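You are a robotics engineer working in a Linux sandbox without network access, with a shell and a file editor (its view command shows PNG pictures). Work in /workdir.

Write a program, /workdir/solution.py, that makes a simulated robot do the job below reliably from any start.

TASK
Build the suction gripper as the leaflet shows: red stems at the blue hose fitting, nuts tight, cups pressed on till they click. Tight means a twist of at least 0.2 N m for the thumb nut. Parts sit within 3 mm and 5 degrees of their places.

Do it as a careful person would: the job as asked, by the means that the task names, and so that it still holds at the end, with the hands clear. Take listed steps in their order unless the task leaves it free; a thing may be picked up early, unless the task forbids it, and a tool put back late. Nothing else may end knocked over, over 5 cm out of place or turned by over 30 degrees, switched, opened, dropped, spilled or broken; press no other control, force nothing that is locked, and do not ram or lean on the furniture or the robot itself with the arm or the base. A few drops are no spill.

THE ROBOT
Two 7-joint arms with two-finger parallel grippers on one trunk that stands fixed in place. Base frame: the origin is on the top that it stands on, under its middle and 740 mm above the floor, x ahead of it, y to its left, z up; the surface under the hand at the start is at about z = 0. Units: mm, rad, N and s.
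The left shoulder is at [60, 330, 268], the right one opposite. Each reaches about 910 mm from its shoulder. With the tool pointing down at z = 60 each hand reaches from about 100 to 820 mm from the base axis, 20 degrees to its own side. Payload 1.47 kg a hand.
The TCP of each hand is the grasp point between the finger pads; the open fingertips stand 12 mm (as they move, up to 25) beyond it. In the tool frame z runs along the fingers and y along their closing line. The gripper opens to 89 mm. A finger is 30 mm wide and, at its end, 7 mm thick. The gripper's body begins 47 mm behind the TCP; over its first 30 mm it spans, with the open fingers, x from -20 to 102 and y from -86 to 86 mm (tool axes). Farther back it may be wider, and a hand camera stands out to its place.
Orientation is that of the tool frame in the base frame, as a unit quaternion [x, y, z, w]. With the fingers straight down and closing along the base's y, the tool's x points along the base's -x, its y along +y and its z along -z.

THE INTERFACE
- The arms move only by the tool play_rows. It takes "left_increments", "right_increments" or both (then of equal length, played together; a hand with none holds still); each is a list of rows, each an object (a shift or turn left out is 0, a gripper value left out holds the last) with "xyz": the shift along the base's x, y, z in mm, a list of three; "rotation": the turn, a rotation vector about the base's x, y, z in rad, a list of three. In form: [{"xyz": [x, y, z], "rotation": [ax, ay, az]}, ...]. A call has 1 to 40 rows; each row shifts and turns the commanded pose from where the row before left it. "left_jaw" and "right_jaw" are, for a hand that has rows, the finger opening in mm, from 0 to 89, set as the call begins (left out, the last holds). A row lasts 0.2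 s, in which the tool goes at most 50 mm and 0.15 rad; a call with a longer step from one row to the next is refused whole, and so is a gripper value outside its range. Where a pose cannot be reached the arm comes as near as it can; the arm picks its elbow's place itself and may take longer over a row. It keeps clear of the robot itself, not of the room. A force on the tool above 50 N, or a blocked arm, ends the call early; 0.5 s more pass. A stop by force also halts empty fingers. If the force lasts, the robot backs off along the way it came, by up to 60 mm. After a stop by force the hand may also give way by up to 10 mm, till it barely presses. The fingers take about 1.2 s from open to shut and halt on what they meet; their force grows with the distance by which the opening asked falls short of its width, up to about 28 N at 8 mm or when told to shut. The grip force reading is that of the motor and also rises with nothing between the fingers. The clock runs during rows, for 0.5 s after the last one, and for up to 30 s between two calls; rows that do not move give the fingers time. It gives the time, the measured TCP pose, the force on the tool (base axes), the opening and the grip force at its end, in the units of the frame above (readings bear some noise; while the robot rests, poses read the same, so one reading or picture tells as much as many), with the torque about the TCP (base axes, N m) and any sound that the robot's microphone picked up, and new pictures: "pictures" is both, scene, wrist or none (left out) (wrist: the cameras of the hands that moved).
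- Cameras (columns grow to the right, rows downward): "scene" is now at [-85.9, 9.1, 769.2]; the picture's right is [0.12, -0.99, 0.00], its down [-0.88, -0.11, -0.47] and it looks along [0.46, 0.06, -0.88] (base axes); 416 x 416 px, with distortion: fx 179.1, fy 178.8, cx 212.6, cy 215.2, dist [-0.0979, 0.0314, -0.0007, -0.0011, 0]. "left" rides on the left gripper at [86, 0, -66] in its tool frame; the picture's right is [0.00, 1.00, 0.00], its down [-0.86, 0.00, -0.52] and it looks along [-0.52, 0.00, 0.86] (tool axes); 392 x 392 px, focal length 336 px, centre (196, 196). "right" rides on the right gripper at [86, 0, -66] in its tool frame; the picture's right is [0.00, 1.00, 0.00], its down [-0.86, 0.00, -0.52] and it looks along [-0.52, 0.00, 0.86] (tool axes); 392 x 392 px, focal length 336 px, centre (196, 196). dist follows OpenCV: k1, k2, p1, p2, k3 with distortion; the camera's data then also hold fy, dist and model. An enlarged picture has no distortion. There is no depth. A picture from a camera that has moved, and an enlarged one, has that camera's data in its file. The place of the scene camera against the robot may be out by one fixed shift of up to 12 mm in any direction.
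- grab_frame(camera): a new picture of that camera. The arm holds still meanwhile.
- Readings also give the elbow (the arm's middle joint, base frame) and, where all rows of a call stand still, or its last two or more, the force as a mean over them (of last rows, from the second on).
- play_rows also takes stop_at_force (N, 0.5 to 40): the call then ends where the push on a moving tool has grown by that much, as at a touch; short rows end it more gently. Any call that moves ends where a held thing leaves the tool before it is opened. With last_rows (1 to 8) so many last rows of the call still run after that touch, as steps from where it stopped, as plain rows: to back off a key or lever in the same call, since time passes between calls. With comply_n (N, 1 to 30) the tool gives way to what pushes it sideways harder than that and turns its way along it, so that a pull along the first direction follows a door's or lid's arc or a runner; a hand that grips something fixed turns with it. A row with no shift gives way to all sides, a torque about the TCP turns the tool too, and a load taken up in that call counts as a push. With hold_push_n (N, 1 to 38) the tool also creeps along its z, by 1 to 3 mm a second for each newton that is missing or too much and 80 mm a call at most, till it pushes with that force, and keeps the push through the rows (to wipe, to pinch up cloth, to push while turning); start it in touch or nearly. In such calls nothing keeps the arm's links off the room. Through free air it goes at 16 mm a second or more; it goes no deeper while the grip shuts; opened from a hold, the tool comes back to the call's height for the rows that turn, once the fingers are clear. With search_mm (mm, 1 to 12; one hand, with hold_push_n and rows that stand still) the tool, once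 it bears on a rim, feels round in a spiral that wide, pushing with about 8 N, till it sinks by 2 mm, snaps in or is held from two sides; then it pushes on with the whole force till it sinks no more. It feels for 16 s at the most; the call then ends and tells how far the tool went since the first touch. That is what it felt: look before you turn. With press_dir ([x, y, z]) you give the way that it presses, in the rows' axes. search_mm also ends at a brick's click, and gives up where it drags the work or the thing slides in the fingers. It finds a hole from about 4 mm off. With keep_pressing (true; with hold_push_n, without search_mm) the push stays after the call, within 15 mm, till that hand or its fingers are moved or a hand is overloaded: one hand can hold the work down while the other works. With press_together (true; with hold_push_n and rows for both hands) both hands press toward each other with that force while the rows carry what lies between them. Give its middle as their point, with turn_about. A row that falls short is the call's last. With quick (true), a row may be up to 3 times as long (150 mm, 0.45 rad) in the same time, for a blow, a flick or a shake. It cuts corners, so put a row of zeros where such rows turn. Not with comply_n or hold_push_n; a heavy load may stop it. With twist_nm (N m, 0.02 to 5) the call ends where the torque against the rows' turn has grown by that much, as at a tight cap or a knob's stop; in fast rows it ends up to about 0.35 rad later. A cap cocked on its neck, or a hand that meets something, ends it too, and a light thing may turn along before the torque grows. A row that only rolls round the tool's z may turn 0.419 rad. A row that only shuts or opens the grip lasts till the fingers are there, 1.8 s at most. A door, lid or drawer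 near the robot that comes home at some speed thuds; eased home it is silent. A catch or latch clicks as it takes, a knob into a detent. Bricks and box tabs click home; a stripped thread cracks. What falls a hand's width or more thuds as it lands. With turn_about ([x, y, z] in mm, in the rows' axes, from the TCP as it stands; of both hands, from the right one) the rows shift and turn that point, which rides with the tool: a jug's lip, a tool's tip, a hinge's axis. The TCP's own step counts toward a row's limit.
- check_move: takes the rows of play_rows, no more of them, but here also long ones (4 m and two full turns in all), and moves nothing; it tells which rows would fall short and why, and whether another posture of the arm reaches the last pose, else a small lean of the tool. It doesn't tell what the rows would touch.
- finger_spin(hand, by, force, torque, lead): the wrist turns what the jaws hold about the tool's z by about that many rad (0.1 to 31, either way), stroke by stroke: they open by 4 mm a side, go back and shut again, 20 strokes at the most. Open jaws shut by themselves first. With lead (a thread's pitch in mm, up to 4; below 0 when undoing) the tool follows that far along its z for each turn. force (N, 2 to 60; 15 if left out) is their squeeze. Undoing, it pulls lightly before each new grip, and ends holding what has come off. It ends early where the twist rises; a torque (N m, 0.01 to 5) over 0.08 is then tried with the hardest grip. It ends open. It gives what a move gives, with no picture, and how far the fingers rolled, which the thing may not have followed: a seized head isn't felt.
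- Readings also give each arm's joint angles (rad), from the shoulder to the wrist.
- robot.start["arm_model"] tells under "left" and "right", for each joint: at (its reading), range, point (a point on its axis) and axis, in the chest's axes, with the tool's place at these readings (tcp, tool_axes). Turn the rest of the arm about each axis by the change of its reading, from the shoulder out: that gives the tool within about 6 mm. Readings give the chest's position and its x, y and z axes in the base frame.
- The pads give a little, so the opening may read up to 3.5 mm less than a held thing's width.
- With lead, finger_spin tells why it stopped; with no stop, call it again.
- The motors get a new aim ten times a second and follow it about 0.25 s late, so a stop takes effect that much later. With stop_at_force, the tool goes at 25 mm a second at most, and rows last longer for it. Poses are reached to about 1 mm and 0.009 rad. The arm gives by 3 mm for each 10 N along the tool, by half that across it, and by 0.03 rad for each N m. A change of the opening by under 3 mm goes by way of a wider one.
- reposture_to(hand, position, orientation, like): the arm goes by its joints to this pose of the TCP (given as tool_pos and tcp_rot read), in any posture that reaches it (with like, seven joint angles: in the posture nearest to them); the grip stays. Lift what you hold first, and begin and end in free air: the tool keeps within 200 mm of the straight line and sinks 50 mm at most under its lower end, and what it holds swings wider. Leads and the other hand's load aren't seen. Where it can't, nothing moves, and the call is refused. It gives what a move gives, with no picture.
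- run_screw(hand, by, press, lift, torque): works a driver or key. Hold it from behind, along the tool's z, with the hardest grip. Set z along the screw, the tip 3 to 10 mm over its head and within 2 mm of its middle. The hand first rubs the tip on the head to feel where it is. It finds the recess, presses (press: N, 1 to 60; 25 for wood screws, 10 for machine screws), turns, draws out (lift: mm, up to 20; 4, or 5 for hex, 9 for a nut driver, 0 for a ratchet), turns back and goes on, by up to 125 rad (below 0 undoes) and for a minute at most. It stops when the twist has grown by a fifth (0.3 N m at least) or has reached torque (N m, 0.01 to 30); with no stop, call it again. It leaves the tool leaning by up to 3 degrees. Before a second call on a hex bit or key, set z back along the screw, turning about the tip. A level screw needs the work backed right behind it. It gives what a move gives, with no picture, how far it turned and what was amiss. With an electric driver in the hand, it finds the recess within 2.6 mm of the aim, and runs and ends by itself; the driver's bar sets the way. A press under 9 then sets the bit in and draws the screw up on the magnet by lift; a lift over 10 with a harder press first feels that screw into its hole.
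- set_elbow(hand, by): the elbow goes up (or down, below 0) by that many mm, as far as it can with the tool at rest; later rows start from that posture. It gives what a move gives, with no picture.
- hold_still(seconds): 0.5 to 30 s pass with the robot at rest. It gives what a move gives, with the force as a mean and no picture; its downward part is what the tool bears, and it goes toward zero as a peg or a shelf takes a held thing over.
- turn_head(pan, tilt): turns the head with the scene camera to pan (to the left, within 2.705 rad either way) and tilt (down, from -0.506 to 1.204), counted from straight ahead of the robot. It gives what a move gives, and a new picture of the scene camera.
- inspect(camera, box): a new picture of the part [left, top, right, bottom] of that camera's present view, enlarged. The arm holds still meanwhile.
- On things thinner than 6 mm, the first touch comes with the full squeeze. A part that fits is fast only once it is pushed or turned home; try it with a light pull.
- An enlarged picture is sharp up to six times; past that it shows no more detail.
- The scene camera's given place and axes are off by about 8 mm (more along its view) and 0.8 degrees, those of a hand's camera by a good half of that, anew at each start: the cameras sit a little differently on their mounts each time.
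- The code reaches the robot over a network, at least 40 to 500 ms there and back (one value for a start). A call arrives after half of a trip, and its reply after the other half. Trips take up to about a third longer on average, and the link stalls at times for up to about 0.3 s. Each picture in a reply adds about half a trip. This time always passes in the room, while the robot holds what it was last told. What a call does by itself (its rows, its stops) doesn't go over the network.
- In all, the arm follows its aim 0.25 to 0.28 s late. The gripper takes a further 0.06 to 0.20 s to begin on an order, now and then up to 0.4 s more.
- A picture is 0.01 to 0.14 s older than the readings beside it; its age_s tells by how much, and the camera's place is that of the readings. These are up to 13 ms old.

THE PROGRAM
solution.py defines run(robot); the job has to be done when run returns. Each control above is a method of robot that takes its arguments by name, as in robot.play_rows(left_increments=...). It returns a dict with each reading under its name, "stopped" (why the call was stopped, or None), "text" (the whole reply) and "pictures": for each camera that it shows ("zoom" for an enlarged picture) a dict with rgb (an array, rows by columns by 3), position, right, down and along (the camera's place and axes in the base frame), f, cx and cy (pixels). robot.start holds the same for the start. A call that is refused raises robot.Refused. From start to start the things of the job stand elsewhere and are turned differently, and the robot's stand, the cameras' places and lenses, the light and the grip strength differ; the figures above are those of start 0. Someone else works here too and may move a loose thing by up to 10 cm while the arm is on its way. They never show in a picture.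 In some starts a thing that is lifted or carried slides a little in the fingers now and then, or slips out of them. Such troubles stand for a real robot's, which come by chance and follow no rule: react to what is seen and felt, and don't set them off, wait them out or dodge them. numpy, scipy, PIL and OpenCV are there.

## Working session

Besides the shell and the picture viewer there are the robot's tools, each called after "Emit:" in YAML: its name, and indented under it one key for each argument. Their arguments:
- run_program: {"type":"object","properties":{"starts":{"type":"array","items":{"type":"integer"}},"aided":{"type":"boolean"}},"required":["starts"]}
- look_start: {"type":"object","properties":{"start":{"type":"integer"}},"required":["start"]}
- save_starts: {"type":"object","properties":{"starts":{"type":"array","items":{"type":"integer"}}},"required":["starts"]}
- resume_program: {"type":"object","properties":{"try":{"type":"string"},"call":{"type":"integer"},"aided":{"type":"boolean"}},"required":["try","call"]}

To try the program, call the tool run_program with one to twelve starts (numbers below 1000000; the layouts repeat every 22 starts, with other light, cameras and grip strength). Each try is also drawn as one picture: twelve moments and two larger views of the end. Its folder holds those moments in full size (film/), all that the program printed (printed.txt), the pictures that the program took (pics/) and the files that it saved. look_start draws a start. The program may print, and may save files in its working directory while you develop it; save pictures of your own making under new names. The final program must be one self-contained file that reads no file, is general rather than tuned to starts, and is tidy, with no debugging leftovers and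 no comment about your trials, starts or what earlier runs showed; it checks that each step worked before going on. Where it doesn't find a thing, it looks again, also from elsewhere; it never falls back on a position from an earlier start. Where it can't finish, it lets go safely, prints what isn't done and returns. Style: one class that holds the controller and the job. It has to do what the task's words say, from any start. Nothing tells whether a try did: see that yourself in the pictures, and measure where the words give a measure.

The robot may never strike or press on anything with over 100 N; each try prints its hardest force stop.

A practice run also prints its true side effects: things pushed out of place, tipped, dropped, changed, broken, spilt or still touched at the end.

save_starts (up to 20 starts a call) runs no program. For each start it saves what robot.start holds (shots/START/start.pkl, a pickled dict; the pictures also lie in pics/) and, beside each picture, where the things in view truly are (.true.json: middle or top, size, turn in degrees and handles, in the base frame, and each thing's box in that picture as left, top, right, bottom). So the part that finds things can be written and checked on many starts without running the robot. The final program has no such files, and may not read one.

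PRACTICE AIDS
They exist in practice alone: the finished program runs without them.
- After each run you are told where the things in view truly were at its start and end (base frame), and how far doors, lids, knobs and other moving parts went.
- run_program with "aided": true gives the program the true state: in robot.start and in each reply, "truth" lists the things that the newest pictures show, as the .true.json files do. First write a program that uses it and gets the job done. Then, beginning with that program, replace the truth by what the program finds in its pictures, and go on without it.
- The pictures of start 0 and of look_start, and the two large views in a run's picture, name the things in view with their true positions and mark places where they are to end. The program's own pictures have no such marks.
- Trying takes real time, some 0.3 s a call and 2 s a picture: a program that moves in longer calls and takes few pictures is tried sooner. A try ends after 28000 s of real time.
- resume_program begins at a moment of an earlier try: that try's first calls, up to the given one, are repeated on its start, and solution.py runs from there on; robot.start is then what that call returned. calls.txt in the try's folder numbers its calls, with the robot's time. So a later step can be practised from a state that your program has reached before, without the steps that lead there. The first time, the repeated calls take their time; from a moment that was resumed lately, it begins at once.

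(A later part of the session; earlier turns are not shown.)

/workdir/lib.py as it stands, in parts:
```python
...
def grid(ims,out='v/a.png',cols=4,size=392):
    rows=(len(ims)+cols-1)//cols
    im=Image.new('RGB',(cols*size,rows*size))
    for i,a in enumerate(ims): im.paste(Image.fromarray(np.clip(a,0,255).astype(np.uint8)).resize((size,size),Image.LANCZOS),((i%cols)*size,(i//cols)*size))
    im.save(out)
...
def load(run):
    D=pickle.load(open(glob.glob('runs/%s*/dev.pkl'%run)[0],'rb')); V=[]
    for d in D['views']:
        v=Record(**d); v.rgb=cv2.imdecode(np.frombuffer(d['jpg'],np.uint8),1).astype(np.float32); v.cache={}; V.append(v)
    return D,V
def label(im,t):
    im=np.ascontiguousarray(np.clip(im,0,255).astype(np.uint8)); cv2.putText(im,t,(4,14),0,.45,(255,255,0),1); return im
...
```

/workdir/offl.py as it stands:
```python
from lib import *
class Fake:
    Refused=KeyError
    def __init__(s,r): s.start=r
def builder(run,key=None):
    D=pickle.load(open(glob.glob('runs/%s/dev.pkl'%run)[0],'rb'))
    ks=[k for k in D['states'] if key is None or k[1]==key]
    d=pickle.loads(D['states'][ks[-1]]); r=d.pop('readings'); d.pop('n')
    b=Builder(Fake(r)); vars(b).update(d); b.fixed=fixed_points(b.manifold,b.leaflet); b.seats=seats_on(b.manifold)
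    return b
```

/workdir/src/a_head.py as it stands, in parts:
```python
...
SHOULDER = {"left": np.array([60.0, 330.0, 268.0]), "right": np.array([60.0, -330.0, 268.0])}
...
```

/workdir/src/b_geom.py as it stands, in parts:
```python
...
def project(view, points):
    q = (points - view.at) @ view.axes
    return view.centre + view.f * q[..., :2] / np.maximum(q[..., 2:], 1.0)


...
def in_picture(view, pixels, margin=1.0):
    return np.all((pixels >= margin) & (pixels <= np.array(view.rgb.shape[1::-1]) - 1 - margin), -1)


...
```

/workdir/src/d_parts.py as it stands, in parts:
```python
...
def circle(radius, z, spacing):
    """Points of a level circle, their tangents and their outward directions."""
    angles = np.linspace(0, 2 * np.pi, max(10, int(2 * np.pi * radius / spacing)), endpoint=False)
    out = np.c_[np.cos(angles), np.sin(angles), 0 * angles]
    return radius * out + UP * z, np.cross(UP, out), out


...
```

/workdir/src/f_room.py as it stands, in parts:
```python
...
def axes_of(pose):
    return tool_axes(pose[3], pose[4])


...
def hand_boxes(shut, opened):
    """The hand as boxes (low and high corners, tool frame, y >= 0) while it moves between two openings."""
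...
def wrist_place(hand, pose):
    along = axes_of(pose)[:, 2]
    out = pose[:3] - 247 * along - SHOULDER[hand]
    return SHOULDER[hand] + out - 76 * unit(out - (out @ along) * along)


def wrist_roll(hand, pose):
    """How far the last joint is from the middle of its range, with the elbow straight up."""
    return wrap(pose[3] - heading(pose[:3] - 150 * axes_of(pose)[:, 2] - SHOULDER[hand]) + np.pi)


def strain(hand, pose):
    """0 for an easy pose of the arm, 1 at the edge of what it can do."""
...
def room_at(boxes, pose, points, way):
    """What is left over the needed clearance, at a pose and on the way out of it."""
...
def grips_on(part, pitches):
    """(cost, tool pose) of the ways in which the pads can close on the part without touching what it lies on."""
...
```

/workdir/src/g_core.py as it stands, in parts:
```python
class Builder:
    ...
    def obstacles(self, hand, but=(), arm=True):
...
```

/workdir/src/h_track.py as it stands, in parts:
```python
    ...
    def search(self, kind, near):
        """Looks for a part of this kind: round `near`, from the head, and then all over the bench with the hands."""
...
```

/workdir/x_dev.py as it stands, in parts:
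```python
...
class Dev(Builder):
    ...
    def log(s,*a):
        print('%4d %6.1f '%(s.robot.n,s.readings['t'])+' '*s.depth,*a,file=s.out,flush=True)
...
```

```bash
cd /workdir && cat > t2.py <<'EOF'
from offl import *
for s in (3,5,8):
    D=pickle.load(open('runs/015_start%d/dev.pkl'%s,'rb'))
    print('==',s,D['m'],D['leaflet'])
    for k,v in list(D['states'].items())[::1 if s==3 else 6]:
        r=pickle.loads(v)['readings']
        if k[0] in('install','end'): print(k[1],*[(np.array(r[h+'_tool_pos']).round(),np.array(r[h+'_elbow']).round(),np.array(r[h+'_joint angles']).round(1)) for h in ('left','right')])
EOF
python t2.py | sed 's/array//g' | cut -c1-220; grep -m1 "leant" runs/015_start3/log.txt | cut -c1-500; grep -c "leant" runs/015_start*/log.txt
```

```text
== 3 [277.07 133.05   0.79] [481.15  42.02  -0.9 ]
71 (([211., 591., 319.]), ([-30., 238., 536.]), ([-0.9, -0.6, -0.1,  2.3, -0.1,  1.4,  0.1])) (([ 308., -159.,  320.]), ([ -15., -441.,  537.]), ([ 0.9, -0.6, -0.2,  2.3, -0.1,  1.4,  1.7]))
127 (([281., 182., 119.]), ([-107.,  271.,  508.]), ([-0.1, -0.8,  0.8,  2.9,  0.6,  1. ,  0.9])) (([ 308., -159.,  319.]), ([ -15., -441.,  537.]), ([ 0.9, -0.6, -0.2,  2.3, -0.1,  1.4,  1.7]))
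154 (([323., 137., 118.]), ([-25., 277., 548.]), ([-0.2, -0.4,  0.8,  2.7,  0.4,  0.8,  1.1])) (([ 308., -159.,  319.]), ([ -15., -441.,  537.]), ([ 0.9, -0.6, -0.2,  2.3, -0.1,  1.4,  1.7]))
181 (([230., 130., 120.]), ([-130.,  307.,  496.]), ([ 0.1, -0.8,  0.8,  2.9,  0.7,  1. ,  0.9])) (([ 308., -159.,  319.]), ([ -15., -441.,  537.]), ([ 0.9, -0.6, -0.2,  2.3, -0.1,  1.4,  1.7]))
238 (([266.,  82., 230.]), ([109., 476., 522.]), ([-1.5,  0.7,  2.5,  2.5, -0.4,  1.2, -0.6])) (([ 308., -159.,  320.]), ([ -14., -439.,  537.]), ([ 0.9, -0.6, -0.2,  2.3, -0.1,  1.4,  1.7]))
265 (([283., 180., 136.]), ([ 63., 524., 491.]), ([-1.8,  0.8,  2.3,  2.8, -0.7,  1.1, -0.7])) (([ 308., -159.,  319.]), ([ -14., -439.,  536.]), ([ 0.9, -0.6, -0.2,  2.3, -0.1,  1.4,  1.7]))
294 (([209., 590., 318.]), ([-160.,  468.,  413.]), ([-2.7,  1.2,  2.4,  2.2, -0.7,  1.9, -0.4])) (([322., 138., 133.]), ([ 132., -205.,  530.]), ([ 1. ,  0.3,  0. ,  1.9, -0. ,  0.9,  1.9]))
329 (([230., 128., 134.]), ([211., 557., 392.]), ([-1.2,  1.2,  2.1,  2.8, -1. ,  1.4, -0.4])) (([ 329., -202.,  317.]), ([ -37., -417.,  538.]), ([ 0.7, -0.6, -0.2,  2.3, -0.1,  1.4,  2.1]))
397 (([145., 721., 317.]), ([-157.,  498.,  380.]), ([-2.6,  1.3,  2.2,  2. , -1. ,  2. , -0.3])) (([284., 216., 133.]), ([ 127., -128.,  475.]), ([ 1.4,  0.6, -0.4,  1.5,  0.5,  1.3,  0.8]))
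== 5 [251.77 140.16   1.57] [461.46  95.83   0.05]
71 (([170., 611., 321.]), ([-104.,  288.,  513.]), ([-0.4, -0.7, -0.5,  2.3, -0.4,  1.5,  0.4])) (([ 346., -242.,  321.]), ([ -40., -418.,  536.]), ([ 0.6, -0.6, -0.2,  2.3, -0.1,  1.4,  1.2]))
209 (([166., 610., 316.]), ([-168.,  371.,  455.]), ([ 0. , -1. , -0.7,  2.3, -0.6,  1.7, -0.8])) (([222., 102., 118.]), ([  93., -254.,  551.]), ([ 0.9,  0.1,  0.3,  2.3, -0.1,  0.7,  1.1]))
== 8 [301.87 190.07   1.57] [540.01 227.55  -0.01]
73 (([125., 622., 320.]), ([-68., 244., 522.]), ([-0.7, -0.7, -0.4,  2.3, -0.3,  1.5,  0.3])) (([ 357., -285.,  320.]), ([ -16., -483.,  514.]), ([ 0.9, -0.8, -0.5,  2.3, -0.4,  1.5,  2. ]))
239 (([125., 622., 318.]), ([-74., 250., 520.]), ([-0.7, -0.7, -0.5,  2.3, -0.3,  1.5,  0.4])) (([271., 154., 118.]), ([ 105., -194.,  532.]), ([ 1.3,  0.3, -0.1,  2. ,  0.1,  0.9,  1.4]))
397 (([249., 178., 231.]), ([-65., 466., 500.]), ([ 0.8, -0.8, -0.1,  2.7, -0.1,  1.3, -2.2])) (([ 329., -201.,  316.]), ([ -42., -409.,  535.]), ([ 0.6, -0.6, -0.1,  2.3, -0.1,  1.4,  1.6]))
648 (([253., 168., 233.]), ([  8., 517., 491.]), ([ 1.2, -0.9, -0.4,  2.7, -0.3,  1.3, -1.7])) (([ 329., -200.,  320.]), ([ -36., -420.,  535.]), ([ 0.7, -0.6, -0.2,  2.3, -0.1,  1.4,  1.3]))
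 366  565.7      > play_rows {} | the right forearm leant on something, up to 42 N hardest press of base, trunk or arm so far: 34 N stops so far: 2 stopped in row 4 (right hand): the arm was blocked (forearm on something outside) | F [-0.1, 0.3, -0.6] M [0.0, -0.02, -0.02] w 12.6 z 154.8
runs/015_start0/log.txt:0
runs/015_start1/log.txt:0
runs/015_start10/log.txt:0
runs/015_start11/log.txt:0
runs/015_start2/log.txt:0
runs/015_start3/log.txt:7
runs/015_start4/log.txt:0
runs/015_start5/log.txt:0
runs/015_start6/log.txt:0
runs/015_start7/log.txt:0
runs/015_start8/log.txt:0
runs/015_start9/log.txt:0
```

View /workdir/runs/015_start3/film.png

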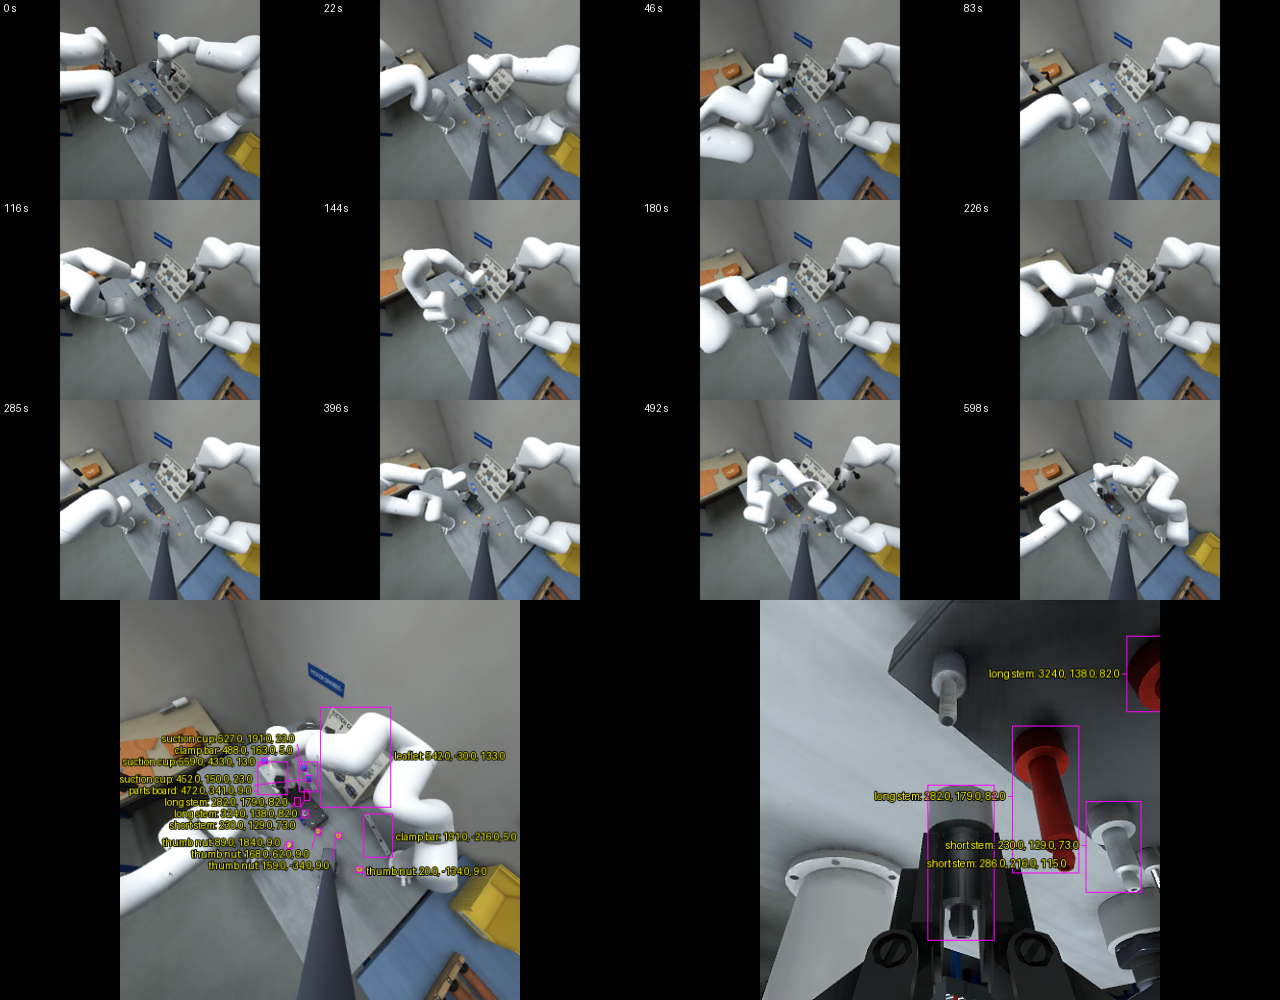

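```bash
cd /workdir && cat > stat.py <<'EOF'
import sys,glob,re,numpy as np
for f in sorted(glob.glob('runs/%s*/log.txt'%sys.argv[1]),key=lambda f:int(re.search(r'start(\d+)',f)[1])):
    L=open(f).read().splitlines(); prev=None; kind=''; out=[]
    for i,l in enumerate(L):
        m=re.search(r'install (\d+) (\D+) \[',l)
        if m: kind=m[2]
        if 'examine ->' in l: prev=None
        m=re.search(r'check_held -> at \[(.*?)\] axis \[(.*?)\] s(\S+)',l)
        if m:
            a=np.array((m[1]+' '+m[2]).split(),float)
            if prev is not None and (np.linalg.norm(a[:3]-prev[:3])>1.5 or abs(a[3]-prev[3])>.04): out.append('slide@%s %s %s'%(l.split()[0],kind,(a-prev)[:4].round(2)))
            prev=a
        for k in ('install -> False','check_held -> False','take -> False','examine -> False','put_in -> False','bring -> False','tighten -> False','leant','Traceback','thud','crack'):
            if k in l: out.append('%s@%s %s'%(k.replace(' -> False','!'),l.split()[0],kind))
        if re.search(r'confirm -> \d+ False',l): out.append('confirm!@%s %s'%(l.split()[0],kind))
    print(f.split('/')[1],L[-1].split()[1] if L else '','; '.join(out[:14]))
EOF
mv stat.py stats.py; python stats.py 015; grep -h "tighten ->" runs/015_start*/log.txt | cut -c1-80 | head -16 | awk '{printf "%s %s %s | ",$5,$9,$11} END{print ""}'; grep -h "search_mm" runs/015_start*/log.txt | cut -c1-230 | head -5
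```

```text
015_start0 2137.3 slide@403 bar [-1.11 -0.29  0.98  0.  ]; put_in!@433 bar; slide@536 nut [-0.3  -0.13 -0.02 -0.06]
015_start1 293.8 
015_start2 640.8 bring!@148 filter; install!@160 filter; bring!@181 filter; install!@193 filter; examine!@306 red stem
015_start3 596.7 slide@95 filter [-1.21 -0.05  0.96  0.05]; leant@366 grey stem; leant@368 grey stem; leant@370 grey stem; leant@372 grey stem; leant@374 grey stem; leant@380 grey stem; leant@385 grey stem
015_start4 425.4 bring!@232 filter; install!@244 filter; examine!@303 red stem
015_start5 409.7 
015_start6 1671.2 slide@531 nut [-1.45  0.08  1.11 -0.04]; examine!@599 cup
015_start7 336.1 take!@169 filter; take!@220 filter; take!@221 filter; take!@222 filter; take!@223 filter; take!@224 filter; take!@225 filter; take!@226 filter; take!@227 filter; take!@228 filter; take!@229 filter; take!@230 filter; take!@231 filter
015_start8 2046.6 tighten!@636 nut; install!@640 nut
015_start9 407.8 
015_start10 1943.4 take!@82 filter; tighten!@524 nut; install!@528 nut
015_start11 380.4 take!@107 filter; bring!@182 filter; install!@194 filter
True 0.27] 103.0 | True 0.29] 104.4 | True 0.29] 99.7 | True 0.33] 104.7 | False 0.18] 100.0 | True 0.27] 104.1 | True 0.28] 102.8 | True 0.27] 100.8 | True 0.28] 100.8 | True 0.25] 102.4 | True 0.35] 103.7 | True 0.29] 103.2 | True 0.28] 102.7 | False 0.24] 100.8 | True 0.32] 102.6 | True 0.29] 101.0 | 
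 588  976.9      > play_rows {'hold_push_n': 8, 'search_mm': 3} | the right tool went since the first touch: [-0.4, -1.5, -4.9] stopped in row 4 (right hand): it sank and bears again, or is held from two sides | F [-0.5, -1.9, 1.3
 628 1192.4      > play_rows {'hold_push_n': 8, 'search_mm': 3} | the left tool went since the first touch: [-0.6, 3.8, -5.8] stopped in row 4 (left hand): it sank and bears again, or is held from two sides | F [-0.5, -0.4, 1.0] M
 694 1442.2      > play_rows {'hold_push_n': 8, 'search_mm': 3} | the right tool went since the first touch: [-0.5, 0.0, -0.2] | F [-1.1, -2.2, 8.6] M [0.01, 0.05, 0.01] w 25.3 z 110.0
  95  104.7      > play_rows {'hold_push_n': 8, 'search_mm': 3} | the left tool went since the first touch: [-0.3, 1.3, -5.9] stopped in row 4 (left hand): it sank and bears again, or is held from two sides | F [0.0, 0.1, 1.3] M [
 154  180.7      > play_rows {'hold_push_n': 8, 'search_mm': 3} | the right tool went since the first touch: [-0.9, -0.1, -6.3] stopped in row 4 (right hand): it sank and bears again, or is held from two sides | F [0.8, 0.7, 0.1] 
```

```bash
cd /workdir && p(){ awk -v a=$2 -v b=$3 '$1>=a && $1<=b' runs/015_start$1/log.txt | cut -c1-210; echo; }; p 2 136 149; p 4 200 233; p 11 170 183; p 8 612 650 | head -16; p 0 424 440
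```

```text
 138  207.2   examine -> True left filter [464.1 287.3   9. ] T0 s0.86 true-err [0.1 0.3 0. ] T0
 147  221.2    check_held -> at [ 0.09 -0.13 24.54] axis [ 0.08  0.01 -1.  ] s0.95 true-err [ 0.5 -0.7 -0. ] T0
 147  221.2   take -> True left pose [464.06 287.3   34.22   3.4    0.  ] jaw 27 cost 0.8 w 11.9
 148  221.2    check_held -> at [ 0.09 -0.18 24.54] axis [ 0.08  0.01 -1.  ] s0.96 true-err [ 0.5 -0.6 -0. ] T0
 148  221.2   bring -> False [192.85 234.02  -4.05]
 149  221.2   check_held -> at [ 0.08 -0.21 24.55] axis [ 0.08  0.01 -1.  ] s0.97 true-err [ 0.5 -0.6 -0.1] T0
 149  221.2   set_down left

 203  249.9    check_held -> at [ 2.35  0.03 22.83] axis [-0.43 -0.   -0.9 ] s0.81 true-err [-0.5  0.2 -0.3] T0
 203  249.9   take -> True left pose [262.65 352.97  30.97   3.14  -0.45] jaw 27 cost 0.9 w 11.7
 203  249.9   set_down left
 207  255.6      check: (row 10: the arm would meet the robot's body; short by 30.0 mm and 0.0 rad; another posture of the arm reaches the last pose)
 207  255.6    travel failed left [151.89   2.01  60.68   1.57  -0.45] strain 0.00
 210  258.8    check_held -> at [ 2.34  0.06 22.86] axis [-0.43 -0.   -0.9 ] s0.80 true-err [-0.2 -0.1  0.1] T0
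 215  265.6   set_down -> filter [152.3  10.1   9. ] T0 s0.00 pitch -0.45
 221  271.8   examine -> True left filter [152.2   9.7   9. ] T0 s0.91 true-err [ 0.2 -0.3  0. ] T0
 230  281.6    check_held -> at [-0.55 -0.   25.11] axis [-0. -0. -1.] s0.91 true-err [-0.5  0.3  0.2] T0
 230  281.6   take -> True left pose [152.18   9.7   34.22   2.09   0.  ] jaw 27 cost 0.7 w 11.4
 231  281.6      check: (row 7: the arm would meet the robot's body; short by 7.0 mm and 0.0 rad; another posture of the arm reaches the last pose)
 231  281.6    travel failed left [ 332.55 -146.3    96.11    2.36   -0.  ] strain 0.00
 232  281.6    check_held -> at [-0.58 -0.   25.13] axis [ 0. -0. -1.] s0.96 true-err [-0.5  0.3  0.2] T0
 232  281.6   bring -> False [-180.61  155.2    -2.82]
 233  281.6   check_held -> at [-0.6   0.   25.16] axis [ 0. -0. -1.] s0.92 true-err [-0.5  0.3  0.1] T0
 233  281.6   set_down left

 172  203.8   examine -> True left filter [335.8 357.9   9. ] T0 s0.90 true-err [-0.2 -0.1  0. ] T0
 181  213.6    check_held -> at [ 0.03  0.04 24.18] axis [ 0.05  0.   -1.  ] s0.99 true-err [-0.2 -0.5 -0.6] T0
 181  213.6   take -> True left pose [335.77 357.9   34.22   4.19   0.  ] jaw 27 cost 1.1 w 11.4
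 182  213.6    check_held -> at [ 0.02  0.06 24.18] axis [ 0.05  0.   -1.  ] s0.99 true-err [-0.2 -0.5 -0.6] T0
 182  213.6   bring -> False [  1.87 502.49  -3.58]
 183  213.6   check_held -> at [ 0.01  0.08 24.18] axis [ 0.05  0.   -1.  ] s0.99 true-err [-0.2 -0.5 -0.6] T0
 183  213.6   set_down left

 614 1160.2    check_held -> at [-0.8  -0.01 22.24] axis [-0. -0. -1.] s0.85 true-err [-0.1  0.4  0.3] T0
 614 1160.2   take -> True right pose [329.34 -59.26  31.16   2.88   0.  ] jaw 41 cost 0.8 w 25.5
 617 1166.8    check_held -> at [-0.8   0.01 22.31] axis [-0. -0. -1.] s0.86 true-err [-0.1 -0.2 -0.6] T0
 620 1171.6   bring -> True [-0.13 -0.28 13.3 ]
 621 1173.5      > play_rows {'stop_at_force': 4} | stopped in row 5 (right hand): force | F [-0.4, -1.2, 1.1] M [0.0, 0.01, -0.03] w 25.5 z 114.3
 622 1175.4      > play_rows {'stop_at_force': 6} | stopped in row 5 (right hand): force | F [0.4, -0.8, 0.1] M [-0.02, 0.01, -0.02] w 25.5 z 114.2
 623 1182.1      > play_rows {'hold_push_n': 8, 'search_mm': 3} | the right tool went since the first touch: [0.0, -0.8, -5.0] stopped in row 4 (right hand): it sank and bears again, or is held from two sides |
 623 1182.1   put_in -> True [-0.24 -1.24  5.6 ]
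 624 1185.4      > play_rows {'hold_push_n': 4, 'twist_nm': 0.15} |  | F [-0.4, 0.3, 2.8] M [-0.12, 0.07, 0.07] w 25.5 z 108.9
 629 1258.1      > finger_spin {'hand': 'right', 'by': 25, 'lead': 1.0, 'torque': 0.30000000000000004} | fingers rolled: 18.5 strokes: 7 | F [-0.4, 0.6, 0.5] M [0.0, 0.05, 0.02] w 38.4 z 105.9
 630 1319.6      > finger_spin {'hand': 'right', 'by': 25, 'lead': 1.0, 'torque': 0.30000000000000004} | fingers rolled: 15.882 strokes: 6 | F [-0.1, 0.1, -0.3] M [-0.03, -0.01, 0.02] w 38.4 z 102.9
 631 1344.0      > finger_spin {'hand': 'right', 'by': 25, 'lead': 1.0, 'torque': 0.30000000000000004} | fingers rolled: 1.902 strokes: 3 stopped: the twist at the wrist rose to the torque asked for | F [0.2, -
 634 1359.5      > finger_spin {'hand': 'right', 'by': 25, 'lead': 1.0, 'torque': 0.30000000000000004} | fingers rolled: 0.017 strokes: 2 stopped: the twist at the wrist rose to the torque asked for | F [0.1, -
 636 1362.9   tighten -> False M [-0.26, 0.06, 0.24] z 100.8
 640 1366.9   confirm -> 11 True true-err [-0.1  1.1  0. ] T0
 640 1366.9  install -> False
 425  568.5    check_held -> at [-0.97 -0.14 22.18] axis [ 0.01 -0.   -1.  ] s0.76 true-err [ 0.4  1.2 -0.3] T0
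 425  568.5   take -> True right pose [ 407.01 -179.6    26.47    1.57    0.  ] jaw 41 cost 0.8 w 25.9
 428  575.5    check_held -> at [-1.1  -0.2  22.15] axis [ 0.01 -0.   -1.  ] s0.87 true-err [-0.1 -0.9 -0.4] T0
 431  579.5   bring -> True [ 0.13  0.56 54.93]
 432  585.1      > play_rows {'stop_at_force': 4} | stopped in row 25 (right hand): force | F [0.5, -0.5, -1.4] M [0.0, 0.02, -0.03] w 25.9 z 109.9
 433  586.1      > play_rows {'stop_at_force': 6} | stopped in row 2 (right hand): force | F [0.0, -1.0, -1.5] M [-0.02, 0.01, 0.01] w 25.9 z 109.6
 433  586.1   put_in -> False [ 0.03 -0.09 20.45]
 437  591.0    check_held -> at [-1.2  -0.22 22.18] axis [ 0.01 -0.   -1.  ] s0.86 true-err [ 0.1 -0.7 -0.7] T1
 440  594.8   bring -> True [-0.29 -0.19 55.01]
```

```bash
cd /workdir && cat > t3.py <<'EOF'
from offl import *
for s,kind in ((5,'filter'),(7,'filter')):
    b=builder('015_start%d'%s); p=[p for p in b.loose if p.kind==kind][0]; pts=b.obstacles('left',[p],arm=False); out=[]
    for c,pose in grips_on(p,np.arange(-7,13)/10):
        span=np.linalg.norm(wrist_place('left',pose)-SHOULDER['left'])
        if span>150 and abs(wrist_roll('left',pose))<2.9:
            r=room_at(hand_boxes(12,19),pose,pts,-axes_of(pose)[:,2])
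            if r>-1: out.append((span,r,c,pose))
    print(s,len(out))
    seen=set()
    for span,r,c,pose in sorted(out,key=lambda o:-o[0]):
        k=(round(pose[4],1))
        if k not in seen: seen.add(k); print('  span %.0f room %.1f c %.1f'%(span,r,c),pose,'roll %.1f'%wrist_roll('left',pose),'strain %.2f'%strain('left',pose))
D,V=load('015_start5'); vs=[v for v in V if not hasattr(v,'tool')]
print([v.n for v in vs])
ims=[]
for v in V:
    px=project(v,np.array([51,412,9.]))
    if in_picture(v,px,5) and (not hasattr(v,'tool') or v.n>222):
        im=v.rgb.copy(); cv2.circle(im,tuple(px.round().astype(int).tolist()),18,(0,255,0),1); ims.append(label(im,str(v.n)))
grid(ims[:4]+ims[-2:],cols=3,size=392)
EOF
python t3.py
```

```text
5 74
  span 265 room -0.2 c 1.4 [ 61.11 423.    26.7    0.79   1.1 ] roll 2.8 strain 1.04
  span 253 room 1.6 c 1.3 [ 41.01 422.02  28.12   2.36   1.  ] roll -2.9 strain 1.13
  span 230 room 2.1 c 1.2 [ 56.54 422.8   29.36   1.05   0.9 ] roll 2.9 strain 1.14
  span 198 room -0.5 c 0.9 [ 50.57 427.    30.76   4.71  -0.7 ] roll -0.0 strain 0.54
  span 179 room 0.2 c 1.1 [ 59.49 417.61  30.47   0.52   0.8 ] roll 2.7 strain 0.82
  span 172 room 6.7 c 0.6 [ 50.57 424.48  31.07   4.71  -0.6 ] roll -0.1 strain 0.77
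  span 160 room -0.6 c 0.9 [ 63.16 419.73  30.76   0.52   0.7 ] roll 2.7 strain 0.87
  span 151 room 7.2 c 1.1 [ 50.57 427.76  31.08   4.71  -0.5 ] roll -0.1 strain 0.95
7 124
  span 283 room 6.4 c 1.4 [127.61 415.15  26.7    1.57   1.1 ] roll -2.8 strain 1.06
  span 260 room 13.4 c 1.3 [127.61 413.77  28.12   1.57   1.  ] roll -2.8 strain 1.04
  span 237 room 12.7 c 1.2 [127.61 412.19  29.36   1.57   0.9 ] roll -2.8 strain 1.02
  span 222 room 6.3 c 1.1 [137.56 402.91  30.48   0.26   0.8 ] roll 2.9 strain 1.14
  span 213 room -0.5 c 0.9 [137.9  410.53  30.76   3.93  -0.7 ] roll -0.0 strain 0.41
  span 203 room 2.3 c 0.9 [141.66 404.01  30.76   0.26   0.7 ] roll 2.9 strain 1.13
  span 187 room 3.6 c 0.6 [136.11 408.75  31.07   3.93  -0.6 ] roll -0.0 strain 0.64
  span 166 room -0.8 c 0.6 [139.63 400.25  31.07   0.     0.6 ] roll 2.7 strain 0.91
  span 165 room 13.7 c 1.1 [138.43 411.07  31.08   3.93  -0.5 ] roll -0.0 strain 0.82
[63, 64, 65, 66, 67, 68, 69, 70, 71, 212, 213, 214, 215, 216, 217]
```

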